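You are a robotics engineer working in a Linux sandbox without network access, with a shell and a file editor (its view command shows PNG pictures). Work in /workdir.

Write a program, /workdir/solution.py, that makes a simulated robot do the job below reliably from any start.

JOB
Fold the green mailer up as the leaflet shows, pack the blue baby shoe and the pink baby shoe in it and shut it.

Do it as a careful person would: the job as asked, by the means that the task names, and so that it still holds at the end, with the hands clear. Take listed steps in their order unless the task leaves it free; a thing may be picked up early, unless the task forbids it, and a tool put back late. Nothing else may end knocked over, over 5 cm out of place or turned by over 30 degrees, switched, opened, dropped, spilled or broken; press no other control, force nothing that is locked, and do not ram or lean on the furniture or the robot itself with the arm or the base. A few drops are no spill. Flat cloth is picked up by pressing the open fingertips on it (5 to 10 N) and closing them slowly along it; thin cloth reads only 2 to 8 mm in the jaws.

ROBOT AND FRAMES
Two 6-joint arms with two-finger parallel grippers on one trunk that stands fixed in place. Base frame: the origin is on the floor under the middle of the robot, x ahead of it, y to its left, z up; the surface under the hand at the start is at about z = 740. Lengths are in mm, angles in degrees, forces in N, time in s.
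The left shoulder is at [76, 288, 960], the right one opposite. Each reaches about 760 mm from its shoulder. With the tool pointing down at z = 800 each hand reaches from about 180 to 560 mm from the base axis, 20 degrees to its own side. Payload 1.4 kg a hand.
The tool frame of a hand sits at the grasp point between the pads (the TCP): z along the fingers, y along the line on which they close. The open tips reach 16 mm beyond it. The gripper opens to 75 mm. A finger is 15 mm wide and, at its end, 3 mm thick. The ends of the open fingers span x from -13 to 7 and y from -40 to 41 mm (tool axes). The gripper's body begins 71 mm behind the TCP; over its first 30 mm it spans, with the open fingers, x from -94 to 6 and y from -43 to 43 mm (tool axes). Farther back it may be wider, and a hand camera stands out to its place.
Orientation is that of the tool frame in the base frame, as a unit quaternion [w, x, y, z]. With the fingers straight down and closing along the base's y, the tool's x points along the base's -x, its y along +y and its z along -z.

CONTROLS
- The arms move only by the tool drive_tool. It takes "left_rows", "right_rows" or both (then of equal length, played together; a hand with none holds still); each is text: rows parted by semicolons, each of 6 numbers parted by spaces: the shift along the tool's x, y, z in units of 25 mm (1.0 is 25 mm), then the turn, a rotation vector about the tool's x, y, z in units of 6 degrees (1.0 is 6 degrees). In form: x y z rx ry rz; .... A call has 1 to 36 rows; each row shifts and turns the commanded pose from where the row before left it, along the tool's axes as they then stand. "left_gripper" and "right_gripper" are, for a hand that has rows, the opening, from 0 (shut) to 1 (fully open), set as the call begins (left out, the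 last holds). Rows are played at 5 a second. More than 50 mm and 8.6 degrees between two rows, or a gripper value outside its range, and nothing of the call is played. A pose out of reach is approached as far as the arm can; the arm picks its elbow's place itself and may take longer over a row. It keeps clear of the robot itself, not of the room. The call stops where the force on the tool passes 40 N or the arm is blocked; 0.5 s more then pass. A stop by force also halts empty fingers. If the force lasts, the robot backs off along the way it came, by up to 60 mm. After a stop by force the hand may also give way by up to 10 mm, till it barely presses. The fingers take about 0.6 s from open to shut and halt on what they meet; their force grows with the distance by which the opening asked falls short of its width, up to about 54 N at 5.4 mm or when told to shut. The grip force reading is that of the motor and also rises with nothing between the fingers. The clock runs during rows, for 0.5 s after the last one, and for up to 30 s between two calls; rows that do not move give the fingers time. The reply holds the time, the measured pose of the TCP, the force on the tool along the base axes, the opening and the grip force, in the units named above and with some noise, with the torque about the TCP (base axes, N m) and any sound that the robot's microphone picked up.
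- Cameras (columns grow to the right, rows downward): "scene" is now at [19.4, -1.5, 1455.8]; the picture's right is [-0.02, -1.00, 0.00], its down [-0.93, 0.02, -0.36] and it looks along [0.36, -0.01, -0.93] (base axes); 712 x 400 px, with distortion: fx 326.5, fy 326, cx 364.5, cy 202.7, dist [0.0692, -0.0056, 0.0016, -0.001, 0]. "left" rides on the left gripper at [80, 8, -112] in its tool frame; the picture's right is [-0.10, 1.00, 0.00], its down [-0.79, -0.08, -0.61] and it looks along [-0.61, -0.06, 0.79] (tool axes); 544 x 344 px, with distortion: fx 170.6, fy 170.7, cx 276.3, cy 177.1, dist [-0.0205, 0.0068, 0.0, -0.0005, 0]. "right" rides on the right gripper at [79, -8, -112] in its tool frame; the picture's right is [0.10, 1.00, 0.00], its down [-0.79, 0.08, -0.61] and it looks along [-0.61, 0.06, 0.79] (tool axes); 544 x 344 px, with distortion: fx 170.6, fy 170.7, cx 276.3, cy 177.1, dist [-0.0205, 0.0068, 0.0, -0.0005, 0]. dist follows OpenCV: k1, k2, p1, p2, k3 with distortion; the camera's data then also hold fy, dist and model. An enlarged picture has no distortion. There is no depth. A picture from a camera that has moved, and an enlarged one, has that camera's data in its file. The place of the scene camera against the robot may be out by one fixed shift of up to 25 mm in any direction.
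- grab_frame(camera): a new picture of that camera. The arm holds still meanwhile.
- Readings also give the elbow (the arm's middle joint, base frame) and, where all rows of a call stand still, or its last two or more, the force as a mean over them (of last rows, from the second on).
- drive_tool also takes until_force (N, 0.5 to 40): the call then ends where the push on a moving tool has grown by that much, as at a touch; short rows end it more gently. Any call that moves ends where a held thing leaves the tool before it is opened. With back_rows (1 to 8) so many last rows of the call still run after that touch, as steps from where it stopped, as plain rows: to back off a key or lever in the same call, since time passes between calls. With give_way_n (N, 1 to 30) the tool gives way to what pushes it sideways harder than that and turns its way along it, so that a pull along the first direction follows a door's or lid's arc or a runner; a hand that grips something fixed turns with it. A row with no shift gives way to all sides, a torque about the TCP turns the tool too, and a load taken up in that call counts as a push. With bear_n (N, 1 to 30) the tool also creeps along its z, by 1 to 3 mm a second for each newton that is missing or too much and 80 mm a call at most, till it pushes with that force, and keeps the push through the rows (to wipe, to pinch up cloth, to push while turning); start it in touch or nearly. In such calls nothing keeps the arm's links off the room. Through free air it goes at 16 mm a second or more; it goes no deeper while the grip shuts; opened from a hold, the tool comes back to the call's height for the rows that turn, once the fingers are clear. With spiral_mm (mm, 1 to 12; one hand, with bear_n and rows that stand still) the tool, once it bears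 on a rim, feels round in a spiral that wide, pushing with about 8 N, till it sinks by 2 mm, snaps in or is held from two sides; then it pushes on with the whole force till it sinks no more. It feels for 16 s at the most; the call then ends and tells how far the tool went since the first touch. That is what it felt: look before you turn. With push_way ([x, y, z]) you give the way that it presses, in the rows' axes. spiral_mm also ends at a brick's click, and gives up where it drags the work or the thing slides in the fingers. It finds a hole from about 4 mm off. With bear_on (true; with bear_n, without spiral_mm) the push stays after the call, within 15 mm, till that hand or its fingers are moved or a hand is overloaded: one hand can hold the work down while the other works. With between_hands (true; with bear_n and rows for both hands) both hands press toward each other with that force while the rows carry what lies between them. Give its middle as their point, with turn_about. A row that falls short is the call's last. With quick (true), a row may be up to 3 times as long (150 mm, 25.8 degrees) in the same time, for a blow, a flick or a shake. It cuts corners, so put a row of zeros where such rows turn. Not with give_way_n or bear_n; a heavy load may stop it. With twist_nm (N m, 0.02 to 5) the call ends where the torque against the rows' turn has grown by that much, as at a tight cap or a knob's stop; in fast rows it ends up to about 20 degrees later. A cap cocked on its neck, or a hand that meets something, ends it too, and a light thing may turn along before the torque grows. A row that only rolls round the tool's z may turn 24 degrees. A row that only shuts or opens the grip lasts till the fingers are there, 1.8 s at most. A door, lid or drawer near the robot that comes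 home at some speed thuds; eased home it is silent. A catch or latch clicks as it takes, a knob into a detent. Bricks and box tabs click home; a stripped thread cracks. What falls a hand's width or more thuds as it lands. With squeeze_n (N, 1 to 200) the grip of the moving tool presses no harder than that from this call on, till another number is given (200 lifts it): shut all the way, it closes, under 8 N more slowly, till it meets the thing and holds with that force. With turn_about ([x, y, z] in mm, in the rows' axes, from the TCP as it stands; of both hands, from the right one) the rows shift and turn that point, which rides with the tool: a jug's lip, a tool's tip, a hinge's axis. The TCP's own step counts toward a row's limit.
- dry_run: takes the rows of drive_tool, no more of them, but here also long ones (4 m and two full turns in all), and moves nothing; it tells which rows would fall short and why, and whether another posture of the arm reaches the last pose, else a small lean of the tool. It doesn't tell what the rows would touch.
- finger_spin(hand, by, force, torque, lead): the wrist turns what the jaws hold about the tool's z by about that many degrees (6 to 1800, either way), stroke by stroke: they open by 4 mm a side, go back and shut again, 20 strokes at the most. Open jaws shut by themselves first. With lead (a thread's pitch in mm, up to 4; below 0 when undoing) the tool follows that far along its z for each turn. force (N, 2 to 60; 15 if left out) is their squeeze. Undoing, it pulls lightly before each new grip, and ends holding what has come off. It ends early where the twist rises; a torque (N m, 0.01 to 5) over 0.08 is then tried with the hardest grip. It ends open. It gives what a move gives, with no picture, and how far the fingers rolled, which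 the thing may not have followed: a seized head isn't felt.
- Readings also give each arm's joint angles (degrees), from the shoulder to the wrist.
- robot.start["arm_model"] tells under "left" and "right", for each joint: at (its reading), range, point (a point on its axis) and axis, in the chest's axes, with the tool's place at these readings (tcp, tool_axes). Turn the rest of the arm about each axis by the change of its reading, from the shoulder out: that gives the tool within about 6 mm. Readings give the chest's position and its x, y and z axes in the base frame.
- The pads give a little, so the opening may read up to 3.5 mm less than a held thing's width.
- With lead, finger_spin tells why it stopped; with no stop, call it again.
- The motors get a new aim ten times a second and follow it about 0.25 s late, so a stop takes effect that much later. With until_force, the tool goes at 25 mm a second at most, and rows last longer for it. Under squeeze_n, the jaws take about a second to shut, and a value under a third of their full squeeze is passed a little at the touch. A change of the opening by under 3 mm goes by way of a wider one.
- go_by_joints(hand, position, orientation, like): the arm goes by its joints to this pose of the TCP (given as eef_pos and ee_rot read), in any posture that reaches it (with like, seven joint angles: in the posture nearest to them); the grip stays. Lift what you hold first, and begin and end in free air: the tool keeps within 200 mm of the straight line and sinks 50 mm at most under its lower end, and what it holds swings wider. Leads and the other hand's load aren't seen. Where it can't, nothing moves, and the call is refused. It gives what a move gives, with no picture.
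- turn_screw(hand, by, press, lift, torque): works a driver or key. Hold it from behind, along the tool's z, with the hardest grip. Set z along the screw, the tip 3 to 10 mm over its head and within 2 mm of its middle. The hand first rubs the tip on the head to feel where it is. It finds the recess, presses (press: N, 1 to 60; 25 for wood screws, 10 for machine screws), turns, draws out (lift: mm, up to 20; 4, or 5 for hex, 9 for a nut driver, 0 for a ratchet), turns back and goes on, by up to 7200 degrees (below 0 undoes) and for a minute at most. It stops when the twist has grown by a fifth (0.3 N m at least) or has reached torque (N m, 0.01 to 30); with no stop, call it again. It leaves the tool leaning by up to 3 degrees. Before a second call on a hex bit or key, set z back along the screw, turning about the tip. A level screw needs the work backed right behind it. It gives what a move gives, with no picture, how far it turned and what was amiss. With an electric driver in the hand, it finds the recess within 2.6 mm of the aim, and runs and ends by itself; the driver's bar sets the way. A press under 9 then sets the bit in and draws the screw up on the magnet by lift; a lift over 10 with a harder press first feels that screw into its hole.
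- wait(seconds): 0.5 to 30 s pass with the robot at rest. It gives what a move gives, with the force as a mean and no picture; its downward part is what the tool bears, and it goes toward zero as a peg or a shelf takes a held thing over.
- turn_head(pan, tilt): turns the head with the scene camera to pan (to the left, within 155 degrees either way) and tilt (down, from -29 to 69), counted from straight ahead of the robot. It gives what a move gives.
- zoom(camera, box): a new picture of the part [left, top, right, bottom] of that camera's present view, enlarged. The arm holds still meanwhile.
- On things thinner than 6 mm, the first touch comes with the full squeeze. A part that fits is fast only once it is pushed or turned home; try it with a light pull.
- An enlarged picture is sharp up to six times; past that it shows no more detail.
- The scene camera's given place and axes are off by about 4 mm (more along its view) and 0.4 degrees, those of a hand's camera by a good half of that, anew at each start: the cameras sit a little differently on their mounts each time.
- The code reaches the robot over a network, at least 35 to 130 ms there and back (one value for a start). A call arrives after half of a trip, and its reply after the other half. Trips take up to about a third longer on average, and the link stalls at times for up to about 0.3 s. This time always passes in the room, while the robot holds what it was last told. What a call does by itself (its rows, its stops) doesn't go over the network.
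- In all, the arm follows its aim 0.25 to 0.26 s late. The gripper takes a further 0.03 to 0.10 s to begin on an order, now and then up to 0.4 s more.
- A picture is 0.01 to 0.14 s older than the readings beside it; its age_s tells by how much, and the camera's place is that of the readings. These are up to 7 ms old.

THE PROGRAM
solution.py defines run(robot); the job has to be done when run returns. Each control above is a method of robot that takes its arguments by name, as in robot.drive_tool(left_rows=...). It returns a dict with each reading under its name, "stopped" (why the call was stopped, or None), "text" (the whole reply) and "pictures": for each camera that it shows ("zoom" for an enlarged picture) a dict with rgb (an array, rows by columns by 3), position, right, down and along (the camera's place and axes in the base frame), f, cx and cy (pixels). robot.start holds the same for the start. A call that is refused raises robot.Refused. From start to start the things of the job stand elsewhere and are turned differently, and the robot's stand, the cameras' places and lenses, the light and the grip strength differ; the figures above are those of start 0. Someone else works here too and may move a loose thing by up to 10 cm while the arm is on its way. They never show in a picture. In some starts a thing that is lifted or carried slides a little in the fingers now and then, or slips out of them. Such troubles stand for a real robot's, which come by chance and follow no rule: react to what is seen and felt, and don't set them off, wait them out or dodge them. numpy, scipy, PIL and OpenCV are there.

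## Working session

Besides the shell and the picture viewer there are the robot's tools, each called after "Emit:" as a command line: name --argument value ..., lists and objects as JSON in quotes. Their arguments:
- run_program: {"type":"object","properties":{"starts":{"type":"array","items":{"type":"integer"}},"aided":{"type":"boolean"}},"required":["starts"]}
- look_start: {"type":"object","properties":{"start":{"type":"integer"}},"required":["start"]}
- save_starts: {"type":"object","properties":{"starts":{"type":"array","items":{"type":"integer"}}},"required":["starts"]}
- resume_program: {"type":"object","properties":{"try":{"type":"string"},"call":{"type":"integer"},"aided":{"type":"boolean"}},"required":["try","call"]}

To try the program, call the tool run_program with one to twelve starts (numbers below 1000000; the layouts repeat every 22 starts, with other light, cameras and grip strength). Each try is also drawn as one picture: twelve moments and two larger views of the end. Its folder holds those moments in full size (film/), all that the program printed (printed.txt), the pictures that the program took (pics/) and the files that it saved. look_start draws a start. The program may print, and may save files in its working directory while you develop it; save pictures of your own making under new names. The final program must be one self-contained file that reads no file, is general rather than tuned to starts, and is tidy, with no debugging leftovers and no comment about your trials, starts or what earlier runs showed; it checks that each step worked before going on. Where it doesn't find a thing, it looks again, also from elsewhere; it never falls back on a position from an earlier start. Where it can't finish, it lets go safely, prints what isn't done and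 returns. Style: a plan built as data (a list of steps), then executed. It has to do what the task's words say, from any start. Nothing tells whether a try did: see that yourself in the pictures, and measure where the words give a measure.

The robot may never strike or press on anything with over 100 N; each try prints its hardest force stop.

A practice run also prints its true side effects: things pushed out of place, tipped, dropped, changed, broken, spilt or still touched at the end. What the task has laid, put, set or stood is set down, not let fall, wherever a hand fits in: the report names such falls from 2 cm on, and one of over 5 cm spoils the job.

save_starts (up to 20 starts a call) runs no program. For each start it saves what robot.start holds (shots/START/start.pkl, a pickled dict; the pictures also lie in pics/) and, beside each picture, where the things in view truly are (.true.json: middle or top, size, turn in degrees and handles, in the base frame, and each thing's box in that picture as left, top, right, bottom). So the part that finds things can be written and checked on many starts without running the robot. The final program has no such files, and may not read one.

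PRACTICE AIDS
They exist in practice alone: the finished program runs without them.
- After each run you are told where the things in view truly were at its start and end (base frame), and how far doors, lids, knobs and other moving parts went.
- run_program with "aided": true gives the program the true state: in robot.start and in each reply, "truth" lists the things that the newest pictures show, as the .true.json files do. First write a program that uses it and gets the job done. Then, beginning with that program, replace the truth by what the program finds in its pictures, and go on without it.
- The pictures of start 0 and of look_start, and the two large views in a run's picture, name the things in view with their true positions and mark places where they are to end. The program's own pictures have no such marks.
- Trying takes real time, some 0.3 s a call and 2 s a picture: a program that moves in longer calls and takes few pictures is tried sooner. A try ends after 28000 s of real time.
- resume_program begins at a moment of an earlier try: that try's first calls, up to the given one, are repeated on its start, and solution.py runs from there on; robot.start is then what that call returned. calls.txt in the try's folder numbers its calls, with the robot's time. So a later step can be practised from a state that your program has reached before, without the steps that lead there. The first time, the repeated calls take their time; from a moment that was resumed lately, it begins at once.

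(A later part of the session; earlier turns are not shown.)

```bash
cd /workdir/dev; cat p7.py d1.py x.py build.py lg.sh
```

```text
# ---------------------------------------------------------------- the plan

# work: what one hand does; hold: how the other hand holds the mailer meanwhile; least: the angles that creases
# have once the step is done; watch: the creases that may move in it, each with the span that it may move in.
Step = namedtuple("Step", "name hand work hold least watch", defaults=(None, {}, None))

WALLS = {"back": (20, 105), "front": (10, 105), "lid": (-10, 25), "left wing": (-10, 50)}
LID = {"lid": (-10, 25), "left wing": (-10, 110), "right wing": (-10, 110), "tuck": (-5, 80)}
NEAR_SIDE = (Job.pin, ON_NEAR_SIDE)


def ears(side):
    return {f"{side} front ear": (-20, 110), f"{side} back ear": (-20, 110)}


def edge_stage(crease, hand, flap, pin, least):
    return [Step(f"lift the edge of the {crease} flap", hand, (Job.pry, flap), (Job.pin, pin), {crease: least}, {crease: (0, 50)})]


def wall_stage(wall, work):
    watch = {**WALLS, f"left {wall} ear": (-20, 5), f"right {wall} ear": (-20, 5)}
    return [Step(f"fold the {wall} wall up", "left", (work,), NEAR_SIDE, {wall: 70}, watch)]


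def upright_steps(side, hold, least):
    return [Step("stand the back wall upright", "left", (Job.right_back,), NEAR_SIDE, {"back": least}, WALLS),
            Step("stand the front wall upright", side, (Job.right_front,), hold, {"front": least}, WALLS)]


def ear_stage(side):
    watch = {**WALLS, **ears(side)}
    return [*(Step(f"turn the {side} {wall} ear inward", side, (Job.turn_ear, way), NEAR_SIDE, {f"{side} {wall} ear": 40}, watch)
              for wall, way in (("front", -1), ("back", 1))),
            *upright_steps(side, NEAR_SIDE, 76),
            Step(f"fold the {side} ears in", side, (Job.fold_ears,), NEAR_SIDE, dict.fromkeys(ears(side), 72), watch)]


def side_step(side, hold):
    return Step(f"fold the {side} wall over the ears until it clicks", side, (Job.roll_side,), hold,
                {f"{side} outer": 78, f"{side} top": 78}, {**WALLS, f"{side} outer": (0, 100)})


# Each stage is a list of steps. Steps that are done already are passed over; a stage that fails is begun again.
PLAN = [
    [Step("find the mailer", None, (Job.survey,))],
    [Step("learn the right arm's errors", "right", (Job.calibrate,))],
    [Step("learn the left arm's errors", "left", (Job.calibrate,))],
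    [Step("find the shoes and a place to work", None, (Job.plan_room,)),
     Step("set aside the shoes that are in the way", None, (Job.clear_way,)),
     Step("slide the mailer to that place", None, (Job.slide_blank,))],
    edge_stage("right inner", "right", INNER_EDGE, ON_FAR_SIDE, 10),
    edge_stage("left inner", "left", INNER_EDGE, ON_FAR_SIDE, 10),
    edge_stage("left wing", "left", WING_EDGE, ON_LID, 9),
    edge_stage("front", "left", FRONT_EDGE, ON_BASE_REAR, 20),
    [Step("lift the back wall", "left", (Job.lift_back,), (Job.pin, ON_BASE), {"back": 25}, {**WALLS, "back": (0, 70)})],
    wall_stage("back", Job.fold_back),
    wall_stage("front", Job.fold_front),
    ear_stage("left"),
    ear_stage("right"),
    [*upright_steps("left", NEAR_SIDE, 84), side_step("right", (Job.pin, IN_BOX))],
    [side_step("left", (Job.clamp,))],
    [Step("pack the blue shoe", None, (Job.pack, "blue"))],
    [Step("pack the pink shoe", None, (Job.pack, "pink"))],
    [Step("fold the left wing", "left", (Job.fold_wing,), (Job.clamp,), {"left wing": 75}, LID)],
    [Step("fold the right wing", "right", (Job.fold_wing,), (Job.clamp,), {"right wing": 75}, LID)],
    [Step("fold the tuck", "right", (Job.fold_tuck,), (Job.back_up,), {"tuck": 30}, LID)],
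    [Step("shut the lid", "right", (Job.shut_lid,), (Job.back_up,), {"lid": 84}, {"lid": (0, 98)})],
]
ATTEMPTS = 4


def is_done(job, step, share=1.0):
    return all(job.mailer.folds[crease] >= share * least for crease, least in step.least.items())


def carry_out(job, step):
    arm = step.hand and getattr(job.hands, step.hand)
    if step.hold:
        job.withdraw(arm)
        job.take_hold(job.hands.other(arm), step.hold)
    step.work[0](job, arm, *step.work[1:])
    if step.hold:
        job.withdraw(arm)
        job.look(step.watch)
    if not is_done(job, step, 0.9):
        raise Failed("it measures " + ", ".join(f"{crease} {job.mailer.folds[crease]:.0f} degrees" for crease in step.least))


def run_stage(job, stage):
    for _ in range(ATTEMPTS):
        try:
            for step in stage:
                if not (step.least and is_done(job, step)):
                    carry_out(job, step)
            return True
        except Failed as trouble:
            print(f"Trouble in the step '{step.name}': {trouble}.")
            job.recover(step.watch)
    return False


def run(robot):
    job = Job(robot)
    for number, stage in enumerate(PLAN):
        if not run_stage(job, stage):
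            print("Not done: " + "; ".join(later[-1].name for later in PLAN[number:]) + ".")
            break
    job.clear_hands()


# ---- dev hooks
import pickle, io, base64, zlib, traceback, time
np.set_printoptions(precision=1, suppress=True, linewidth=200)
class Tap:
    def __init__(s, robot, n=0): s.r=robot; s.n=n; s.start=robot.start; s.Refused=robot.Refused; s.t=0; s.truth={t['name']:t for t in robot.start.get('truth',[])}; s.fresh=set()
    def __getattr__(s,name):
        f=getattr(s.r,name)
        def call(**k):
            r=f(**k); s.n+=1; s.t=r.get('time',s.t)
            if r.get('truth') and r.get('pictures'): s.truth.update({t['name']:t for t in r['truth']}); s.fresh={t['name'] for t in r['truth']}
            return r
        return call
class Pk(pickle.Pickler):
    def persistent_id(s,o):
        if isinstance(o,Tap): return 'robot'
        if isinstance(o,np.ndarray) and o.size>50000 and o.dtype==np.float32: return 'None'
        if isinstance(o,type) and globals().get(o.__name__) is o and not o.__module__.startswith(('numpy','scipy')): return o.__name__
        if callable(o) and getattr(o,'__qualname__','').startswith('Job.'): return o.__qualname__
def ck(job,name):
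    with open(f'ck_{name}_{job.robot.n}.pkl','wb') as f: Pk(f).dump(job)
def unck(robot):
    tap=Tap(robot,RESUME[1])
    class Up(pickle.Unpickler):
        def persistent_load(s,k): return tap if k=='robot' else eval(k)
    job=Up(io.BytesIO(zlib.decompress(base64.b64decode(RESUME[2])))).load()
    for a,h in job.holds.items(): job.holds[a]=next(s.hold for st in PLAN for s in st if s.hold and repr(s.hold)==repr(h))
    return job
def short(n):
    n=n.replace('green mailer ','').replace(' wall','').replace('lid wing','wing')
    return 'tuck' if 'tuck' in n else n
def abbr(n):
    w=n.split(); return ''.join(x[0].upper() for x in w[:-1])+w[-1][:3]
def log(*a):
    with open('log.txt','a') as f: print(*a,file=f)
def state(job,watch=()):
    m=job.mailer; T=job.robot.truth; t=T.get('green mailer'); s='[%d %.0fs]'%(job.robot.n,job.robot.t)
    if m: s+=' %.0f,%.0f,%.0f'%(m.x,m.y,m.yaw)
    if m and t: s+=' d(%.0f,%.0f,%.0f)'%(m.x-t['centre'][0],m.y-t['centre'][1],wrap(m.yaw-t['yaw']))+(' tilt%s'%t['tilt'] if t.get('tilt') else '')
    true={short(k):v['now'] for k,v in T.items() if 'now' in v}; last=job.__dict__.setdefault('dev_last',{})
    for n in (m.folds if m else ()):
        pair=(m.folds[n],true.get(n,m.folds[n]))
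        if np.abs(np.subtract(pair,last.get(n,(0,0)))).max()>2.5: last[n]=pair; s+=' %s=%.0f/%.0f'%(abbr(n),*pair)
    return s
def st(job,arm,say=''):
    h=job.hands; log('    [%d]'%job.robot.n,say,arm.name[0],'aim',h.aimed(arm),'err',h.where(arm)-h.aimed(arm),'F',h.felt(arm),'w%.0f'%arm.opening)
def peek(job,say=''):
    job.eyes.mailer_view(job.mailer); log('    peek',say,state(job))
def hook(cls,name,after=None,before=None):
    f=getattr(cls,name)
    def g(*a,**k):
        if before: before(*a,**k)
        r=f(*a,**k)
        if after: after(r,*a,**k)
        return r
    g.__qualname__=f.__qualname__+'_'; setattr(cls,name,g)
_carry_out=carry_out
def carry_out(job,step):
    try: _carry_out(job,step)
    except Failed as e:
        log('  FAILED',step.name,'::',str(e)[:150],[f.name+':%d'%f.lineno for f in traceback.extract_tb(e.__traceback__)][2:-1],state(job))
        for a in job.hands.both: st(job,a)
        if job.mailer: peek(job)
        raise
    log(step.name[:34],state(job))
_arm_errors=arm_errors
def arm_errors(arm,s,b):
    r=_arm_errors(arm,s,b); arm.dev_fit=np.array(r[1]); return r
hook(Arm,'allow_for',lambda r,a,e: log('  errors',e,'misfit',a.dev_fit))
hook(Room,'route',lambda r,s,b,g,sh: log('  front',s.front,'left',s.left,'route',r.round().tolist(),'gap',round(s.gap(s.swept(r))),[(x.colour,x.at[:2].round().tolist(),round(x.heading)) for x in sh]))
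hook(Job,'stroke',lambda r,j,g: log('  stroke',g,pose_of(j.mailer)))
hook(Job,'pick_up',lambda r,j,a,c: (log('  picked',r.at,round(r.heading),j.robot.truth.get(c+' baby shoe',{}).get('centre')),st(j,a)))
hook(Job,'set_down',lambda r,j,a,f: log('  set down',a.aim.at))
def run(robot):
    job=unck(robot) if RESUME else Job(Tap(robot))
    first=int(RESUME[0]) if RESUME else 0; DEVJOB.append(job)
    globals().get('prepare',lambda j:0)(job)
    for number,stage in list(enumerate(PLAN))[first:LAST]:
        if not run_stage(job,stage): print('gave up at',number); break
        ck(job,number+1)
    else:
        if LAST is not None: return
    job.clear_hands()
_take=Hands.take
def take(s,reply):
    _take(s,reply)
    fn=[f.name for f in traceback.extract_stack() if f.name in Job.__dict__ or f.name in('touch','press','settle','grip')]
    with open('trace.txt','a') as f:
        print(s.robot.n,'%.1f'%s.robot.t,'>'.join(fn[-2:]),*[f'| {a.name[0]} {s.aimed(a)} e{s.where(a)-s.aimed(a)} F{s.felt(a)} w{a.opening:.0f} q{a.angles.round().astype(int)}'.replace('[ ','[').replace('[ ','[') for a in s.both],reply.get('stopped') or '',' '.join(l for l in reply['text'].splitlines() if 'heard' in l),file=f)
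Hands.take=take
_measure=measure
def measure(pic,m,doubts):
    t0=time.process_time(); r=_measure(pic,m,doubts)
    if doubts and DEVJOB:
        tap=DEVJOB[0].robot; true={short(k):v['now'] for k,v in tap.truth.items() if 'now' in v and k in tap.fresh}
        sh=dict(rgb=pic.rgb.astype(np.uint8),position=pic.eye,right=pic.axes[:,0],down=pic.axes[:,1],along=pic.axes[:,2],f=pic.focal[0],cx=pic.centre[0],cy=pic.centre[1])
        with open(f'look_{tap.n}.pkl','wb') as f: pickle.dump((sh,pic.wood,(m.x,m.y,m.yaw,m.folds),doubts,true,r.folds,time.process_time()-t0),f)
    return r
DEVJOB=[]
ATTEMPTS=3
#!/usr/bin/env python3
# build.py final | build.py LAST [run stage] : dev build (extra hooks in x.py)
import sys,glob,zlib,base64,subprocess,os
src=''.join(open(f'/workdir/dev/p{k}.py').read() for k in range(8))
if sys.argv[1]!='final':
    r='None'
    if len(sys.argv)>2:
        run,name=sys.argv[2:4]; fs=sorted(glob.glob(f'/workdir/runs/{run}*/ck_{name}_*.pkl')); assert len(fs)==1,fs
        f=fs[0]; n=int(f[:-4].split('_')[-1]); r=repr((name,n,base64.b64encode(zlib.compress(open(f,'rb').read())).decode()))
        print('try',f.split('/')[-2],'call',n)
    src+=open('/workdir/dev/d1.py').read()+open('/workdir/dev/x.py').read()+f'\nLAST={sys.argv[1]}\nRESUME={r}\n'
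open('/workdir/solution.py','w').write(src)
subprocess.run('python3 -m py_compile /workdir/solution.py; python3 -m pyflakes /workdir/solution.py 2>/dev/null',shell=True)
#!/bin/bash
# lg.sh RUN [first step pattern]: compact logs
for d in /workdir/runs/$1_start*; do echo "== ${d##*/}"; grep -v -e errors -e '^find' -e '^learn' -e '  stroke' -e '  picked' -e '  set down' -e '^    \[' -e '^  front' -e 'peek' $d/log.txt | sed -n "/${2:-.}/,\$p" | sed -E 's/lift the edge of the /pry /; s/ the / /g; s/a move was cut short //; s/, approached as far as arm can//' | tr -s ' ' | cut -c1-${3:-200}; done
```

```bash
cd /workdir/dev; cat p3.py p4.py p5.py
```

```text
# ---------------------------------------------------------------- pictures

CARD_TINT = vec(0.63, -0.06)  # log(green / red) and log(green / blue) of the card, less those of the table
Edges = namedtuple("Edges", "panel at pixels normals")


class Picture:
    """A picture with its camera's place (base frame)."""

    def __init__(self, shot, wood=None):
        self.rgb = shot["rgb"].astype(np.float32)
        self.eye = vec(*shot["position"])
        self.axes = Rotation.from_matrix(np.array([shot["right"], shot["down"], shot["along"]], float).T).as_matrix()
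        self.focal = vec(shot["f"], shot.get("fy") or shot["f"])
        self.centre = vec(shot["cx"], shot["cy"])
        self.dist = np.zeros(5) if shot.get("dist") is None else vec(*shot["dist"])
        self.size = vec(*self.rgb.shape[1::-1])
        self.logs = np.log(cv2.GaussianBlur(self.rgb, (0, 0), 0.8) + 4)
        tint = self.logs[..., [1]] - self.logs[..., [0, 2]]
        woody = (tint[..., 0] < -0.08) & (tint[..., 1] > 0.15) & (tint[..., 1] < 0.6)
        self.wood = np.median(tint[woody], 0) if woody.mean() > 0.05 else vec(-0.2, 0.32) if wood is None else wood
        self.tint = (tint - self.wood).astype(np.float32)
        self.green = cv2.GaussianBlur(self.rgb[..., 1] - float(np.exp(self.wood[0])) * self.rgb[..., 0], (0, 0), 0.6)

    def project(self, points):
        local = (points - self.eye) @ self.axes
        depth = np.maximum(local[..., 2], 1e-3)
        x, y = np.clip(local[..., 0] / depth, -2.5, 2.5), np.clip(local[..., 1] / depth, -2.5, 2.5)
        k1, k2, p1, p2, k3 = self.dist
        r2 = x * x + y * y
        k = 1 + r2 * (k1 + r2 * (k2 + r2 * k3))
        bent = [x * k + 2 * p1 * x * y + p2 * (r2 + 2 * x * x), y * k + p1 * (r2 + 2 * y * y) + 2 * p2 * x * y]
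        return self.centre + self.focal * np.stack(bent, -1)

    def shows(self, pixels, margin=2):
        return ((pixels > margin) & (pixels < self.size - 1 - margin)).all(-1)

    def sample(self, image, pixels):
        flat = pixels.reshape(-1, 2)
        padded = np.pad(flat, ((0, -len(flat) % 1024), (0, 0))).reshape(-1, 1024, 2).astype(np.float32)
        values = cv2.remap(image, padded, None, cv2.INTER_LINEAR, borderMode=cv2.BORDER_REPLICATE)
        return values.reshape(-1, *image.shape[2:])[:len(flat)].reshape(*pixels.shape[:-1], *image.shape[2:])

    def seen_from(self, eye, axes):
        moved = copy(self)
        moved.eye, moved.axes = eye, axes
        return moved

    def across(self, mailer, rim):
        """Where rim points show, the direction across the rim in the picture, and the pixels that a mm makes there."""
        at, ahead, beyond = (mailer.place(rim.panel, rim.at + step) for step in (0, rim.along, rim.out))
        pixels = self.project(at)
        normal = (self.project(ahead) - pixels)[:, ::-1] * [1, -1]
        normal /= np.linalg.norm(normal, axis=1)[:, None] + 1e-9
        normal *= np.where(((self.project(beyond) - pixels) * normal).sum(1) < 0, -1, 1)[:, None]
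        return pixels, normal, self.focal[0] / np.maximum((at - self.eye) @ self.axes[:, 2], 100)

    def find_edges(self, mailer, rim, reach):
        """Seeks, across each rim point and up to `reach` mm off, where card ends and table begins."""
        pixels, normal, scale = self.across(mailer, rim)
        span = int(reach * scale.max(initial=0)) + 4
        offsets = np.arange(-span, span + 0.1, 0.5)
        probes = pixels[:, None] + normal[:, None] * offsets[:, None]
        green, tint = self.sample(self.green, probes), self.sample(self.tint, probes)
        edge = is_card(tint[:, :-12]) & is_table(tint[:, 12:]) & self.shows(probes[:, :-12]) & self.shows(probes[:, 12:])
        edge &= np.abs(offsets[6:-6]) < reach * scale[:, None] + 1
        first = ((green[:, 4:-8] - green[:, 8:-4] + 1) * edge).argmax(1)
        rows = np.arange(len(pixels))
        slope = green[rows[:, None], first[:, None] + np.arange(13)]
        level = (slope[:, 0] + slope[:, -1]) / 2
        last = np.clip((slope < level[:, None]).argmax(1), 1, 12)
        high, low = slope[rows, last - 1], slope[rows, last]
        offset = offsets[first] + 0.5 * (last - 1 + np.clip((high - level) / np.maximum(high - low, 1e-6), 0, 1))
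        found = Edges(rim.panel, rim.at, pixels + normal * offset[:, None], normal / scale[:, None])
        return select(found, edge[rows, first])

    def misses(self, mailer, edges):
        """How many mm the mailer's rims lie off the edges that were found for them."""
        return ((self.project(mailer.place(edges.panel, edges.at)) - edges.pixels) * edges.normals).sum(1)

    def agreement(self, mailer):
        """The length of edge that the mailer explains in the picture, less that which it wrongly expects."""
        pixels, normal, scale = self.across(mailer, mailer.edges(self.eye))
        probes = pixels[:, None] + normal[:, None] * vec(-2.2, -1.2, 0, 1.2, 2.2)[:, None]
        tint, light = self.sample(self.tint, probes), self.sample(self.logs, probes)[..., 1]
        change = np.hypot(1.5 * (tint[:, :3, 0] - tint[:, 2:, 0]), light[:, :3] - light[:, 2:]) * [0.8, 1, 0.9]
        gain = np.tanh(change.max(1) / 0.3) * is_card(tint).any(1) - 0.35 * (is_card(tint) | is_table(tint)).all(1)
        crowd = np.maximum(1 - cdist(pixels, pixels) / (5 * np.median(scale)), 0).sum(1)
        within = self.project(mailer.place(RIMS.panel, RIMS.at - 6 * RIMS.out))
        return (gain * self.shows(pixels) / crowd).sum() - 0.7 * is_table(self.sample(self.tint, within)).sum()


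def is_card(tint):
    return (np.abs(tint[..., 0] - CARD_TINT[0]) < 0.24) & (np.abs(tint[..., 1] - CARD_TINT[1]) < 0.2)


def is_table(tint):
    return (np.abs(tint[..., 0]) < 0.11) & (np.abs(tint[..., 1]) < 0.14)


def fit(scenes, spreads, reaches, names=PANELS, start=0):
    """The values, each within about its spread, for which the mailers lie best on the edges in their pictures.

    scenes(values) gives pairs of a picture and a mailer.
    """
    def misses(scaled):
        found = np.concatenate([picture.misses(mailer, seen)
                                for (picture, mailer), seen in zip(scenes(scaled * spreads), edges)]) / tolerance
        return np.r_[0.6 * np.sign(found) * np.sqrt(np.log1p(found ** 2)), scaled]

    scaled = start / spreads
    for reach in reaches:
        tolerance = max(reach / 4, 1.5)
        edges = [picture.find_edges(mailer, mailer.outline(picture.eye, names), reach)
                 for picture, mailer in scenes(scaled * spreads)]
        scaled = least_squares(misses, scaled, method="lm", ftol=2e-3, max_nfev=8 * len(scaled) + 8).x
    return scaled * spreads


class TopView:
    """The table as a picture shows it, laid out on a grid of the base frame."""
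    CELL = 4.0
    XS, YS = np.arange(40, 1000, CELL), np.arange(-800, 800, CELL)
    POINTS = np.stack(np.meshgrid(XS, YS, [TABLE_Z], indexing="ij"), -1)[:, :, 0]

    def __init__(self, picture):
        pixels = picture.project(self.POINTS)
        self.eye = picture.eye
        self.seen = picture.shows(pixels)
        self.tint = picture.sample(picture.tint, pixels)
        self.card, self.table = is_card(self.tint) & self.seen, is_table(self.tint) & self.seen

    @classmethod
    def stamp(cls, mailer, eye=vec(0, 0, 1e6), half=125):
        """What the mailer hides of the table from an eye, as a mask around the cell of its origin."""
        mask = np.zeros((2 * half + 1,) * 2, np.uint8)
        for name, (rot, shift) in mailer.placements.items():
            rays = PANELS[name].outline @ rot.T + shift - eye
            corners = (eye + rays * (TABLE_Z - eye[2]) / rays[:, 2:] - mailer.origin)[:, 1::-1] / cls.CELL + half
            cv2.fillPoly(mask, [np.round(corners * 16).astype(np.int32)], 1, shift=4)
        return mask

    @staticmethod
    def overlap(field, stamp):
        return cv2.filter2D(field.astype(np.float32), -1, stamp.astype(np.float32), borderType=cv2.BORDER_CONSTANT)

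    def find(self, mailer, turns, within):
        """The mailer, shifted and turned so that it covers most card and least table."""
        field, best = self.card * 1.0 - self.table, (-np.inf,)
        far = np.linalg.norm(self.POINTS - mailer.origin, axis=-1) > within
        for swing in turns:
            scores = self.overlap(field, self.stamp(mailer.changed((0, 0, swing)), self.eye))
            scores[far] = -np.inf
            i, j = np.unravel_index(scores.argmax(), scores.shape)
            best = max(best, (scores[i, j], self.XS[i] - mailer.x, self.YS[j] - mailer.y, swing))
        return mailer.changed(best[1:])


def measure(picture, mailer, doubts):
    """The mailer as the picture shows it. doubts gives the least and the greatest angle of creases that may have moved."""
    def scan(mailer, name):
        length = np.ptp(np.vstack([PANELS[part].outline for part in carried_by(name)]) @ PANELS[name].out)
        options = [mailer.changed(folds={name: angle}) for angle in steps(*doubts[name], 190 / length)]
        if name == "lid" and "back" in doubts:
            options += [option.changed(folds={"back": mailer.folds["back"] - 0.72 * (option.folds[name] - mailer.folds[name])})
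                        for option in options]
        return max([mailer] + options, key=lambda option: picture.agreement(option) + (option is mailer))

    def settle(mailer, reaches, names):
        def moved(values):
            return mailer.changed(values[:3], {name: mailer.folds[name] + more for name, more in zip(loose, values[3:])})
        loose = [name for name in names if name in doubts or name == "back"]
        return moved(fit(lambda values: [(picture, moved(values))], vec(20, 20, 6, *[1.5] * len(loose)), reaches, names))

    sure = set(PANELS) - {part for name in doubts for part in carried_by(name)}
    starts = mailer, TopView(picture).find(mailer, range(-12, 13, 4), 120)
    mailer = max([settle(start, (20, 10, 5), sure) for start in starts], key=picture.agreement)
    for _ in range(2):
        for name in doubts:
            mailer = scan(mailer, name)
        mailer = settle(mailer, (5, 3), PANELS)
    return mailer


# ---------------------------------------------------------------- shoes

Shoe = namedtuple("Shoe", "colour at heading")


def shoe_ring(middle, length, width, height):
    around = np.arange(0, 360, 20)
    return np.column_stack([middle + length * cos(around), width * np.cbrt(sin(around)) * np.abs(sin(around)) ** 0.4,
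                            np.full(len(around), height)])


# Points on a shoe, the toe toward +x: the sole's foot and rim, the collar, the instep and the toe cap.
SHOE_HULL = np.vstack([shoe_ring(*ring) for ring in (
    (0, 54, 22, 3), (0, 55, 22, 14), (-33, 20, 14, 52), (0, 15, 14, 47), (32, 16, 14, 28))])


def is_shoe(tint):
    return (tint[..., 1] < -0.17) & (tint[..., 0] < 0.45)


def redness(tint):
    return tint[..., 1] - tint[..., 0]


def shoe_outline(picture, x, y, heading):
    """Evenly spaced pixels round a shoe's silhouette, and the step of a mm outward at each."""
    at = vec(x, y, TABLE_Z)
    hull = cv2.convexHull(picture.project(SHOE_HULL @ turn(Z, heading).T + at).astype(np.float32))[:, 0]
    hull = np.vstack([hull, hull[:1]])
    run = np.r_[0, np.cumsum(np.linalg.norm(np.diff(hull, axis=0), axis=1))]
    pixels = np.column_stack([np.interp(np.arange(64) / 64 * run[-1], run, column) for column in hull.T])
    out = (np.roll(pixels, -1, 0) - np.roll(pixels, 1, 0))[:, ::-1] * [1, -1]
    scale = picture.focal[0] / max((at - picture.eye) @ picture.axes[:, 2], 100)
    return pixels, out * scale / (np.linalg.norm(out, axis=1)[:, None] + 1e-9)


def fit_shoe(picture, near):
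    """The shoe whose silhouette fits the picture best near a point, if any fits."""
    field = cv2.GaussianBlur(is_shoe(picture.tint).astype(np.float32), (0, 0), 1)
    gaps = vec(-14, -7, -2.5, 2.5, 7, 14)

    def misfit(pose):
        pixels, out = shoe_outline(picture, *pose)
        return 2 * (picture.sample(field, pixels[:, None] + out[:, None] * gaps[:, None]) * np.sign(gaps)).mean()

    def refine(start):
        return minimize(misfit, start, method="Nelder-Mead",
                        options=dict(initial_simplex=start + 8 * np.eye(4, 3), xatol=0.3, fatol=1e-3))

    starts = sorted((vec(near[0] + dx, near[1] + dy, heading) for dx in (-16, 0, 16) for dy in (-16, 0, 16)
                     for heading in range(0, 360, 20)), key=misfit)[:2]
    best = min((refine(start + flip * Z) for start in starts for flip in (0, 180)), key=lambda found: found.fun)
    inside = cv2.fillConvexPoly(np.zeros_like(field), shoe_outline(picture, *best.x)[0].astype(np.int32), 1) * field
    if best.fun > -0.55 or inside.max() < 0.9:
        return None
    bluest, reddest = np.percentile(redness(picture.tint[inside > 0.5]), (5, 95))
    if reddest - bluest < 0.22:
        return None
    return Shoe("pink" if reddest + bluest > -0.88 else "blue", vec(*best.x[:2], TABLE_Z), best.x[2])


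def shoe_spots(picture):
    """The places where the picture shows a motley patch of a shoe's size amid the table, the likeliest first."""
    top = TopView(picture)
    radius = np.hypot(*np.mgrid[-24:25, -24:25]) * top.CELL
    disc, ring = radius < 26, (radius > 72) & (radius < 96)
    patch = is_shoe(top.tint) & top.seen
    share, mean, square = (top.overlap(patch * redness(top.tint) ** power, disc / disc.sum()) + 1e-3 for power in range(3))
    motley = np.clip((square / share - (mean / share) ** 2) / 0.08 ** 2, 0, 1)
    scores = ndimage.gaussian_filter(share * motley * top.overlap(top.table | top.card, ring / ring.sum()), 3)
    peaks = (scores == ndimage.maximum_filter(scores, 21)) & (scores > 0.15)
    spots = top.POINTS[peaks][np.argsort(-scores[peaks])[:4]]
    return spots + (picture.eye - spots) * [1, 1, 0] * 25 / (picture.eye[2] - TABLE_Z)


# ---------------------------------------------------------------- looking

ARM_DOUBTS = vec(1.5, 1.5, 1.5, 3, 3, 3, 20, 20, 5, 1, 1, 4, 4, 3, 3, 3, 0.3, 0.3, 0.3)
Sighting = namedtuple("Sighting", "picture angles edges")


def from_hand(arm, picture, angles, errors):
    """A hand camera's picture, with the camera where it truly stood if the arm has these errors."""
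    read_at, read_axes = arm.chain.forward(angles)[:2]
    at, axes = arm.chain.amended(errors).forward(angles)[:2]
    return picture.seen_from(at + axes @ (read_axes.T @ (picture.eye - read_at) + errors[13:16]),
                             axes @ rotmat(np.radians(errors[16:])) @ read_axes.T @ picture.axes)


def blank_edges(picture, blank):
    """The edges of the flat blank in a picture whose camera's place is only roughly known."""
    def scenes(values):
        tilt = rotmat(np.radians(values[3:]))
        return [(picture.seen_from(rough.origin + tilt @ (picture.eye - rough.origin) + values[:3], tilt @ picture.axes), rough)]

    rough = TopView(picture).find(blank, range(-10, 11, 2), 90)
    [(placed, _)] = scenes(fit(scenes, vec(30, 30, 30, 6, 6, 6), (25, 12, 6, 4)))
    edges = placed.find_edges(rough, rough.outline(placed.eye), 4)
    return select(edges, np.abs(placed.misses(rough, edges)) < 2.5)


def arm_errors(arm, sightings, blank):
    """The errors of an arm that best explain how its camera saw the blank, and each sighting's misfit in mm."""
    def misses(scaled):
        return [from_hand(arm, picture, angles, scaled * ARM_DOUBTS).misses(blank, edges)
                for picture, angles, edges in sightings]

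    scaled = least_squares(lambda scaled: np.r_[np.concatenate(misses(scaled)) / 4, scaled], 0 * ARM_DOUBTS, ftol=1e-3).x
    return scaled * ARM_DOUBTS, [np.sqrt(np.mean(found ** 2)) for found in misses(scaled)]


class Eyes:
    """Takes the pictures. Places count as the scene camera sees them, once its height is set right."""

    def __init__(self, robot):
        self.robot = robot
        self.lift = 0.0
        self.wide = self.wood = None

    def from_head(self, shot):
        picture = Picture(shot, self.wood)
        return picture.seen_from(picture.eye + self.lift * Z, picture.axes)

    def overview(self):
        self.wide = self.from_head(self.robot.grab_frame(camera="scene")["pictures"]["scene"])
        self.wood = self.wide.wood
        return self.wide

    def close_up(self, points, margin):
        pixels = self.wide.project(np.vstack([points + margin * vec(x, y, 0) for x in (-1, 1) for y in (-1, 1)]))
        box = np.clip([pixels.min(0), pixels.max(0)], 0, self.wide.size).astype(int).ravel().tolist()
        return self.from_head(self.robot.zoom(camera="scene", box=box)["pictures"]["zoom"])

    def hand_shot(self, arm):
        return Picture(self.robot.zoom(camera=arm.name, box=[40, 0, 504, 293])["pictures"]["zoom"])

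    def hand_view(self, arm):
        return from_hand(arm, self.hand_shot(arm), arm.angles, arm.errors)

    def mailer_view(self, mailer):
        return self.close_up(mailer.place(RIMS.panel, RIMS.at), 70)

    def find_blank(self):
        """Finds the flat blank anywhere on the table, and sets the camera's height by the blank's size."""
        def scenes(values):
            return [(picture.seen_from(picture.eye + values[3] * Z, picture.axes), rough.changed(values[:3]))]

        rough = TopView(self.overview()).find(Mailer(450, 0, 0), range(-180, 180, 6), 400)
        picture = self.mailer_view(rough)
        values = fit(scenes, vec(20, 20, 6, 20), (25, 12, 6, 3))
        [(placed, blank)] = scenes(values)
        outline = blank.outline(placed.eye)
        if len(placed.find_edges(blank, outline, 3).at) < 0.45 * len(outline.at):
            raise Failed("the flat mailer is not in view")
        self.lift += values[3]
        return blank

    def find_shoes(self, picture):
        """The shoes on the table by colour: sought in a wide picture, then each looked at closely."""
        found = {}
        for spot in shoe_spots(picture):
            shoe = len(found) < 2 and fit_shoe(self.close_up(spot[None], 120), spot)
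            if shoe:
                found.setdefault(shoe.colour, shoe)
        return found


# ---------------------------------------------------------------- room on the table

MIDDLE = 65 * V  # the point of the blank that it takes least room to turn about
HOME = vec(398, 10)  # where both arms reach the mailer best
# Outlines in the mailer frame: where the hands come down to a shoe's height, and where they go at all.
LOW_ZONE = vec((235, -205), (305, -150), (335, -45), (305, 40), (285, 150), (90, 335), (-90, 335), (-280, 285),
               (-280, 100), (-335, -45), (-305, -150), (-235, -205))
HIGH_ZONE = vec((400, -100), (380, 100), (260, 135), (140, 230), (72, 320))


def along_outline(corners, pitch=12):
    return np.vstack([np.linspace(a, b, int(np.linalg.norm(b - a) / pitch) + 2) for a, b in zip(corners, corners[1:])])


def pose_of(mailer):
    return vec(*(mailer.origin + mailer.axes @ MIDDLE)[:2], mailer.yaw)


def blank_at(pose):
    return Mailer(*(pose[:2] - (turn(Z, pose[2]) @ MIDDLE)[:2]), pose[2])


def shoe_axis(shoe):
    return shoe.at + np.outer([-33, 0, 33], turn(Z, shoe.heading) @ U)


class Room:
    """The table's edges and the things on it that have to stay where they are."""

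    def __init__(self, picture, blank, shoes):
        top = TopView(picture)
        own = np.zeros(picture.rgb.shape[:2], np.float32)
        for shoe in shoes:
            pixels, out = shoe_outline(picture, *shoe.at[:2], shoe.heading)
            cv2.fillPoly(own, [(pixels + 16 * out).astype(np.int32)], 1)
        on_blank = ndimage.binary_dilation(panel_at((top.POINTS - blank.origin) @ blank.axes) >= 0, iterations=4)
        self.front = top.XS[(top.table[:, np.abs(top.YS + 50) < 380].mean(1) > 0.2).argmax()] - top.CELL / 2
        self.left = top.YS[top.table[(top.XS > self.front) & (top.XS < 650)].mean(0) > 0.3].max()
        taken = ~top.table & ~on_blank & (picture.sample(own, picture.project(top.POINTS)) == 0)
        taken &= (top.XS[:, None] > self.front + 16) & (top.YS < self.left - 16)
        self.gaps = self.gaps_to(ndimage.binary_opening(taken, iterations=2))

    @staticmethod
    def gaps_to(taken):
        return (ndimage.distance_transform_edt(~taken) - ndimage.distance_transform_edt(taken)) * TopView.CELL

    @staticmethod
    def cells(points):
        cells = np.round((points[..., :2] - TopView.POINTS[0, 0, :2]) / TopView.CELL).astype(int)
        return tuple(np.moveaxis(np.clip(cells, 0, np.subtract(TopView.POINTS.shape[:2], 1)), -1, 0))

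    def gap(self, points):
        return self.gaps[self.cells(points)].min()

    def work_place(self, home):
        """The place nearest to home that has room for the hands."""
        def cost(place):
            gap = self.gap(place.origin[:2] + along_outline(HIGH_ZONE) @ place.axes[:2, :2].T)
            return np.hypot(place.x - home[0], (place.y - home[1]) / 2) + 4 * max(0, 20 - gap)

        places = [Mailer(home[0] + dx, home[1] + dy, -90) for dx in range(-25, 1, 5) for dy in range(0, 71, 10)]
        return min(places, key=cost)

    @staticmethod
    def swept(route):
        """The points of the blank's rim, pose by pose along a route."""
        rim = RIMS.at[RIMS.crease < 0][::3] - MIDDLE
        poses = np.vstack([np.linspace(a, b, int(np.abs((b - a) / (20, 20, 5)).max()) + 2) for a, b in zip(route, route[1:])])
        return np.array([rim[:, :2] @ turn(Z, pose[2])[:2, :2].T + pose[:2] for pose in poses])

    def route(self, blank, goal, shoes):
        """Poses that take the blank to a spot, turn it there and take it on to its goal, touching nothing."""
        def cost(route):
            points = self.swept(route)
            crossed = sum(cdist(points.reshape(-1, 2), shoe_axis(shoe)[:, :2]).min() < 40 for shoe in shoes)
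            tight = (np.maximum(45 - self.gaps[self.cells(points)].min(1), 0) ** 2).sum()
            length = np.linalg.norm(np.diff(route, axis=0)[:, :2], axis=1).sum()
            return length + 120 * crossed + tight / 5 + 3 * max(0, self.front + 110 - route[1, 0])

        first, last = pose_of(blank), pose_of(goal)
        first[2] = last[2] - wrap(last[2] - first[2])
        spots = [first[:2], last[:2]] + [(x, y) for x in range(360, 500, 20) for y in range(-80, 160, 20)]
        return min((np.array([first, (*spot, first[2]), (*spot, last[2]), last]) for spot in spots), key=cost)

    def needed(self, route):
        """For each cell, how far it is from the room that the blank's route and the folding hands need."""
        goal, taken = blank_at(route[-1]), np.zeros(self.gaps.shape, np.uint8)
        cv2.fillPoly(taken, [np.column_stack(self.cells(goal.origin[:2] + LOW_ZONE @ goal.axes[:2, :2].T)[::-1])], 1)
        taken[self.cells(self.swept(route))] = 1
        return self.gaps_to(ndimage.binary_fill_holes(ndimage.binary_closing(taken, iterations=4)))

    def free_spot(self, needed, shoe, others, foot):
        """The nearest spot where a shoe, pointing ahead or back, is out of the way and in easy reach of an arm's foot."""
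        spots = TopView.POINTS[::2, ::2].reshape(-1, 3)
        ends = spots[:, None] + np.outer([-33, 0, 33], U)
        room = np.min([needed[self.cells(ends)].min(1) - 30, self.gaps[self.cells(ends)].min(1) - 65,
                       spots[:, 0] - self.front - 65, self.left - spots[:, 1] - 35,
                       120 - np.abs(np.linalg.norm((spots - foot)[:, :2], axis=1) - 300),
                       *(np.linalg.norm(spots - other.at, axis=1) - 130 for other in others)], 0)
        best = np.argmin(np.linalg.norm(spots - shoe.at, axis=1) + 8 * np.maximum(12 - room, 0))
        if room[best] < -10:
            raise Failed(f"there is no room to put the {shoe.colour} shoe aside")
        return spots[best]
```

```bash
cd /workdir/runs; grep -n "pry" 070_start9/trace.txt | awk -F'|' '{print $1 "|" $2}' | tail -48 | cut -c1-150
```

```text
64:97 169.3 pry | l [-110.3   -0.3    3.5] e[1.3 -4.1 -4.9] F[3.7  0.1 20.6] w0 q[30  46 107   1  54  38] 
65:98 170.6 pry>touch | l [-110.3   -0.3    3.5] e[1.3 -4.1 -4.9] F[3.4 -0.6 20.7] w0 q[30  46 107   1  54  38] 
67:100 172.9 pry>touch | l [-110.3   -0.3    3.5] e[1.3 -4.1 -4.9] F[4.1 -0.4 19.5] w0 q[30  46 107   1  54  38] 
68:101 174.3 pry>touch | l [-110.3   -0.3    3.5] e[1.3 -4.1 -4.9] F[3.7  1.7 21.9] w0 q[30  46 107   1  54  38] 
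69:102 175.7 pry>touch | l [-110.3   -0.3    3.5] e[1.2 -4.  -4.9] F[4.6 -0.3 20.7] w0 q[30  46 107   1  54  38] 
70:103 178.4 pry | l [-110.3   -0.3    3.5] e[1.3 -4.  -4.9] F[3.7  0.8 21.7] w0 q[30  46 107   1  54  38] 
71:104 182.5 pry | l [-110.3   -0.3    3.5] e[1.3 -4.1 -4.9] F[3.5 -0.4 20.4] w0 q[30  46 107   1  54  38] 
72:105 184.1 pry | l [-110.3   -0.3    3.5] e[1.3 -4.1 -4.9] F[5.5  0.4 21.1] w0 q[30  46 107   1  54  38] 
80:115 203.4 pry | l [248.8  -0.   30. ] e[0.1 -2.4  2.6] F[-0.2 -0.9  1. ] w60 q[-6  31 109  38  82  -5] 
81:116 204.8 pry>touch | l [245.8  -0.    8.4] e[0.2 0.4 2.5] F[0.4 0.5 1.1] w60 q[-6  34 111  33  82  -4] 
83:118 207.1 pry>touch | l [245.8  -0.    2.4] e[-0.2 -0.4 -0.6] F[0.3 -1.   1. ] w60 q[-6  35 111  31  82  -4] 
84:119 208.5 pry>touch | l [245.8  -0.   -1.6] e[0.5  0.  -0.1] F[0.1 -0.3  2.2] w60 q[-6  36 111  31  82  -4] 
85:120 209.8 pry>touch | l [245.8  -0.   -5.6] e[0.2 -0.4  2.4] F[-0.7 -0.1 12.6] w60 q[-6  36 111  30  82  -4] 
86:121 212.8 pry | l [234.8  -0.   -1.8] e[4.9 -0.8 -1. ] F[9.1  3.3 12.8] w61 q[-4  36 112  30  83  -3] 
87:122 216.9 pry | l [199.3  -0.   59.7] e[5.1 -0.5 -6.4] F[6.7 1.5 4.8] w60 q[2  28 109  40  83   3] 
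88:123 218.6 pry | l [212.8  -0.   83.1] e[-0.4  1.4 -4.1] F[-0.7  0.8 -1.4] w60 q[0  24 107  45  82   2] 
96:133 237.7 pry | l [151.5 203.   30. ] e[-1.4 -4.5  3.4] F[0.  0.1 0.5] w60 q[8 49 79 24 89 19] 
97:134 239.0 pry>touch | l [148.5 203.   10.9] e[-1.3 -0.3  3.1] F[0.2 -0.2  1.7] w60 q[8 51 79 21 89 20] 
99:136 241.3 pry>touch | l [148.5 203.    4.9] e[0.1 -0.3 -0.1] F[0.7 -2.3  1.5] w60 q[8 52 79 19 89 20] 
100:137 242.7 pry>touch | l [148.5 203.    0.9] e[0.3  0.4 -0. ] F[1.2 -0.7  2.5] w60 q[8 53 79 19 89 20] 
101:138 244.1 pry>touch | l [148.5 203.   -3.1] e[0.5 -0.1  2.4] F[0.8 -4.8  7.5] w60 q[8 53 80 18 89 19] 
102:139 247.1 pry | l [137.5 203.   -0. ] e[-2.  -1.8 -1.5] F[7.6 -2.  11.5] w61 q[10 53 79 19 90 20] 
103:140 250.7 pry | l [115.9 203.   46.3] e[6.1  -0.9 -12.5] F[8.7 1.  2.2] w61 q[12 51 75 26 92 22] 
104:141 252.2 pry | l [133.2 203.   67. ] e[-1.3  2.1 -5.5] F[0.1  2.1 -0.3] w60 q[10 47 75 29 90 22] 
113:152 273.3 pry | l [60. -148.   30.] e[2.9 -5.1  1. ] F[-0.5 -0.1  1.7] w60 q[49  12 139  23  93 -39] 
114:153 274.7 pry>touch | l [60.  -145.     8.4] e[-0.  -1.4  1.1] F[0.4 -1.4  1.3] w60 q[48  17 140  16  94 -40] 
116:155 277.0 pry>touch | l [60.  -145.     2.4] e[-0.2  0.6  0.4] F[0.5 -0.4  1.1] w60 q[48  18 140  14  94 -40] 
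117:156 278.4 pry>touch | l [60.  -145.    -1.6] e[-0.1 -0.4 -0.2] F[-0.6  0.4  5.5] w60 q[48  19 140  13  94 -40] 
118:157 281.6 pry | l [60.  -134.    -1.4] e[1.9 2.6 1. ] F[-0.9 -9.4 -0.7] w61 q[46  21 138  14  94 -43] 
119:158 286.0 pry | l [60.  -87.7  64.7] e[-3.3  8.1 -4.9] F[1.  -1.4  0.4] w60 q[40  15 126  29  94 -48] 
120:159 287.6 pry | l [60. -97.  90.] e[-0.6  5.  -4.8] F[0.9  0.1 -1.1] w60 q[40  10 124  37  94 -48] 
133:176 320.2 pry | l [60. -148.   30.] e[1.6 -5.   1.2] F[-0.2 -0.4  1. ] w60 q[49  12 139  23  94 -39] 
134:177 321.5 pry>touch | l [60.  -145.     8.4] e[-0.6 -0.4  0.6] F[-0.  -0.5  1.4] w60 q[48  17 140  16  94 -40] 
135:178 322.9 pry>touch | l [60.  -145.     2.4] e[-0.7 -1.  -0.1] F[-0.2 -1.   1.8] w60 q[48  18 140  14  94 -40] 
136:179 324.3 pry>touch | l [60.  -145.    -1.6] e[-0.4 -1.2 -0.1] F[1.4 -2.1  6.5] w60 q[48  19 140  13  94 -40] 
137:180 327.5 pry | l [60.  -134.    -1.2] e[4.3 2.4 1.6] F[-0.5 -8.1 -1.4] w61 q[46  20 138  15  95 -43] 
138:181 331.9 pry | l [60.  -87.7  64.9] e[-2.9  9.4 -3.7] F[1.4 -2.   0.6] w60 q[40  15 125  30  94 -49] 
139:182 333.5 pry | l [60.  -97.   90.3] e[-2.   4.3 -3.4] F[0.8 -0.6 -1.7] w60 q[41  10 124  37  94 -48] 
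152:199 366.5 pry | l [60. -148.   30.] e[2.3 -5.3  0.9] F[-0.5  0.4  1.4] w60 q[49  12 139  23  94 -40] 
153:200 367.8 pry>touch | l [60.  -145.     8.4] e[-1.5 -1.5  0.3] F[0.2 0.1 1.4] w60 q[48  17 140  16  94 -40] 
155:202 370.2 pry>touch | l [60.  -145.     2.4] e[0.3  0.4 -0.5] F[-0.4 -0.7  0.6] w60 q[48  18 140  14  94 -41] 
156:203 371.5 pry>touch | l [60.  -145.    -1.6] e[0.7 -0.4  0. ] F[0.5 -1.3  3.7] w60 q[48  19 140  13  94 -40] 
157:204 374.9 pry | l [60.  -134.    -1.4] e[3.2 2.9 1.4] F[0.9 -9.5  0.4] w60 q[45  20 138  14  94 -43] 
158:205 379.4 pry | l [60.  -87.7  64.7] e[-1.4 10.4 -4.1] F[1.8 -2.1 -0.3] w60 q[39  15 125  29  94 -50] 
159:206 381.0 pry | l [60. -97.  90.] e[-1.   5.6 -3.1] F[0.8  0.4 -1.4] w60 q[40  10 124  37  94 -49] 
```

```bash
cd /workdir/runs; for s in 3 14 17; do echo == $s; grep "pry" 070_start$s/trace.txt | awk -F'|' '{print $1 "|" $2}' | grep -E "\[ ?60\. " | cut -c1-150 | grep -v "30\.\] e" | grep -v " 8\.4\]" ; done; grep -h "front" 070_start*/log.txt | cut -c1-220
```

```text
== 3
194 348.1 pry>touch | l [60.  -145.     2.4] e[0.2  0.2 -0.4] F[-0.1 -0.2  1.4] w60 q[53  32 117  28  94 -37] 
195 349.5 pry>touch | l [60.  -145.    -1.6] e[0.6  0.1 -0.6] F[0.4 0.5 0.7] w60 q[53  33 117  27  94 -37] 
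196 350.8 pry>touch | l [60.  -145.    -5.6] e[1.  -0.3  2.2] F[-0.5 -1.5 13.7] w60 q[53  33 118  27  94 -37] 
197 354.2 pry | l [60.  -134.    -1.9] e[2.  3.2 0.3] F[0.4 -10.8   0.6] w61 q[51  34 115  29  94 -39] 
198 358.6 pry | l [60.  -87.7  64.2] e[-0.9 10.3 -6.2] F[1.1 -1.7  0.3] w60 q[45  30 103  41  95 -45] 
199 360.2 pry | l [60.  -97.   89.5] e[0.1  6.1 -4. ] F[-0.4 -0.6 -1.2] w60 q[46  26 102  47  94 -44] 
221 399.5 pry>touch | l [60.  -145.     2.4] e[0.7 -0.6  1.6] F[0.3 0.1 1.7] w60 q[52  32 118  28  94 -38] 
222 400.9 pry>touch | l [60.  -145.    -1.6] e[0.8 -0.8  1.7] F[0.1 0.1 1.2] w60 q[52  32 118  27  94 -38] 
223 402.2 pry>touch | l [60.  -145.    -5.6] e[1.7 -1.8  2.6] F[0.7 -1.4  7.6] w60 q[52  33 118  27  93 -38] 
224 405.6 pry | l [60.  -134.    -2.2] e[0.2 35.7  5.1] F[-1.4 -0.1  1.3] w60 q[50  33 116  24 100 -42] 
225 410.1 pry | l [60.  -87.7  63.8] e[0.4  9.4 -3.8] F[1.9 -1.5  0.7] w60 q[45  30 104  41  95 -45] 
226 411.7 pry | l [60.  -97.   89.2] e[1.1  3.7 -2.5] F[0.5  0.8 -1.9] w60 q[46  26 103  47  94 -45] 
247 449.7 pry>touch | l [60.  -145.     2.4] e[-0.8  1.6  0.4] F[-0.4 -0.6  2.2] w60 q[52  32 117  28  94 -38] 
248 451.1 pry>touch | l [60.  -145.    -1.6] e[0.1 0.9 0.3] F[-0.5 -0.2  1.5] w60 q[52  33 117  27  94 -38] 
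249 452.4 pry>touch | l [60.  -145.    -5.6] e[0.8 0.8 2.2] F[0.6 -1.6 10.7] w60 q[52  33 117  27  93 -38] 
250 455.8 pry | l [60.  -134.    -2.2] e[3.8  3.  -0.1] F[1.4 -12.    2.7] w61 q[50  34 116  28  94 -40] 
251 460.2 pry | l [60.  -87.7  63.8] e[-0.7 12.9 -5.8] F[1.8 -2.7  0.3] w60 q[45  31 103  41  95 -46] 
252 461.8 pry | l [60.  -97.   89.2] e[1.3  6.7 -4.8] F[0.6  0.4 -2.3] w60 q[46  26 103  47  94 -45] 
== 14
177 321.3 pry>touch | l [60.  -145.     2.4] e[-0.2  0.9  0.1] F[0.2 0.3 0.9] w61 q[54  35 113  34  94 -36] 
178 322.7 pry>touch | l [60.  -145.    -1.6] e[-0.9  1.3 -0.1] F[-0.2 -0.9  1.8] w61 q[54  35 113  33  94 -36] 
179 324.1 pry>touch | l [60.  -145.    -5.6] e[-0.2  1.   3. ] F[1.  -0.8 11. ] w60 q[54  35 113  33  94 -36] 
180 327.5 pry | l [60.  -134.    -1.5] e[2.3 3.5 0.1] F[-0.7 -9.9  0.1] w61 q[53  36 111  34  94 -39] 
181 331.9 pry | l [60.  -87.7  64.6] e[-1.1 12.8 -5.7] F[1.5 -1.6  0.4] w60 q[47  33  99  47  96 -44] 
182 333.5 pry | l [60. -97.  90.] e[-1.5  7.  -4.4] F[0.8 -0.2 -1.9] w60 q[48  29  98  52  95 -44] 
203 372.0 pry>touch | l [60.  -145.     2.4] e[-0.2  0.6  0.7] F[0.2 0.6 1.2] w60 q[54  34 114  33  94 -38] 
204 373.4 pry>touch | l [60.  -145.    -1.6] e[-0.8  0.7  1.1] F[-0.2 -0.1  1.7] w60 q[54  35 114  32  94 -38] 
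205 374.7 pry>touch | l [60.  -145.    -5.6] e[0.1 0.4 3. ] F[1.5 -0.5  8.9] w60 q[54  35 114  32  94 -38] 
206 378.1 pry | l [60.  -134.    -1.7] e[5.2 2.7 1.5] F[1.7 -11.7  -0.2] w62 q[52  36 111  34  95 -40] 
207 382.6 pry | l [60.  -87.7  64.4] e[-0.5 12.5 -5.4] F[1.5 -3.2  0.4] w60 q[47  33 100  46  96 -46] 
208 384.2 pry | l [60.  -97.   89.7] e[-1.3  8.  -3.4] F[0.7  0.3 -0.7] w60 q[48  29  98  52  95 -45] 
228 422.2 pry>touch | l [60.  -145.     2.4] e[-0.3  0.7  0.7] F[0.  -1.   1.5] w60 q[54  34 114  33  94 -38] 
229 423.6 pry>touch | l [60.  -145.    -1.6] e[0.6 -0.1  0.4] F[-0.4 -0.8  2.5] w60 q[54  34 115  32  94 -38] 
230 425.0 pry>touch | l [60.  -145.    -5.6] e[0.9 -0.3  3. ] F[0.4 -1.5 11.1] w60 q[54  35 114  32  94 -38] 
231 428.4 pry | l [60.  -134.    -1.4] e[2.1  3.6 -0.1] F[1.2 -10.8   2.1] w61 q[52  36 112  33  94 -41] 
232 432.9 pry | l [60.  -87.7  64.7] e[-0.8 10.6 -6.7] F[1.8 -2.7  0.6] w60 q[47  33 100  46  96 -46] 
233 434.5 pry | l [60.  -97.   90.1] e[-0.5  6.1 -4.6] F[0.1  0.3 -1.3] w60 q[48  28  99  52  94 -45] 
== 17
195 357.1 pry>touch | l [60.  -145.     2.4] e[0.4 -0.3  0.5] F[-0.6 -1.4  2.1] w60 q[55  31 118  26  96 -33] 
196 358.5 pry>touch | l [60.  -145.    -1.6] e[0.  -0.3 -0.3] F[-0.7  0.4  1.9] w60 q[55  32 118  25  96 -33] 
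197 359.9 pry>touch | l [60.  -145.    -5.6] e[0.2 0.2 0.1] F[-0.5 -0.8  2.5] w60 q[55  33 118  24  96 -33] 
198 361.3 pry>touch | l [60.  -145.    -9.6] e[0.9 0.1 1.7] F[0.3 -3.1  9. ] w60 q[55  33 118  24  97 -33] 
199 364.5 pry | l [60. -134.   -7.] e[3.3 3.4 0.7] F[0.5 -11.    2.2] w61 q[53  34 116  25  97 -36] 
200 369.0 pry | l [60.  -87.7  59. ] e[4.4 -6.3 -5.5] F[1.  -6.5  2.5] w61 q[48  30 104  41  95 -40] 
201 370.6 pry | l [60.  -97.   84.4] e[-2.4  2.5 -4.8] F[-0.9  0.1 -0.8] w60 q[49  26 103  44  96 -41] 
  front 190.0 left 368.0 route [[474.0, -92.0, 19.0], [446.0, 7.0, 19.0], [446.0, 7.0, -90.0], [446.0, 7.0, -90.0]] gap 85 [('blue', [337.0, 277.0], 317), ('pink', [300.0, -523.0], 338)]
  FAILED lift the edge of the front flap :: it measures front 1 degrees [] [184 337s] 379,7,-89 d(-5,5,-0)
  FAILED lift the edge of the front flap :: it measures front 1 degrees [] [210 388s] 379,8,-90 d(-5,5,-1)
  FAILED lift the edge of the front flap :: it measures front 3 degrees [] [235 438s] 381,9,-91 d(-5,5,0) fro=3/2
  front 294.0 left 572.0 route [[439.0, 12.0, -231.0], [440.0, 40.0, -231.0], [440.0, 40.0, -90.0], [467.0, 21.0, -90.0]] gap 88 [('pink', [591.0, -226.0], 31), ('blue', [533.0, 392.0], 33)]
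lift the edge of the front flap [203 374s] 405,19,269 d(4,9,0) fro=29/29
fold the front wall up [245 505s] 406,20,269 d(5,9,0) fro=87/88 RFear=-8/-14 LFear=-13/-14
turn the left front ear inward [250 526s] 406,20,269 d(5,9,0) fro=85/85 LFear=53/52
turn the right front ear inward [275 619s] 406,21,269 d(5,10,-0) fro=90/89 RFear=59/53 LFear=88/88 LBear=81/80
  front 242.0 left 420.0 route [[436.0, -28.0, 53.0], [436.0, -28.0, 53.0], [436.0, -28.0, -90.0], [464.0, 12.0, -90.0]] gap 96 [('pink', [344.0, -345.0], 199), ('blue', [443.0, 264.0], 251)]
  FAILED lift the edge of the front flap :: it measures front 1 degrees [] [201 364s] 398,16,-91 d(1,3,-1)
  FAILED lift the edge of the front flap :: it measures front 1 degrees [] [228 415s] 398,16,-91 d(1,3,-1)
  FAILED lift the edge of the front flap :: it measures front 1 degrees [] [254 465s] 400,17,-91 d(1,3,-0)
  front 166.0 left 504.0 route [[472.0, 93.0, -121.0], [460.0, 140.0, -121.0], [460.0, 140.0, -90.0], [422.0, 69.0, -90.0]] gap 16 [('pink', [354.0, -294.0], 424), ('blue', [277.0, 449.0], 39)]
  FAILED lift the edge of the front flap :: it measures front 1 degrees [] [161 291s] 363,80,-91 d(-19,-9,0)
  FAILED lift the edge of the front flap :: it measures front 1 degrees [] [184 337s] 363,80,-91 d(-19,-9,0)
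  FAILED lift the edge of the front flap :: it measures front 2 degrees [] [208 385s] 364,80,-91 d(-18,-10,1)
```

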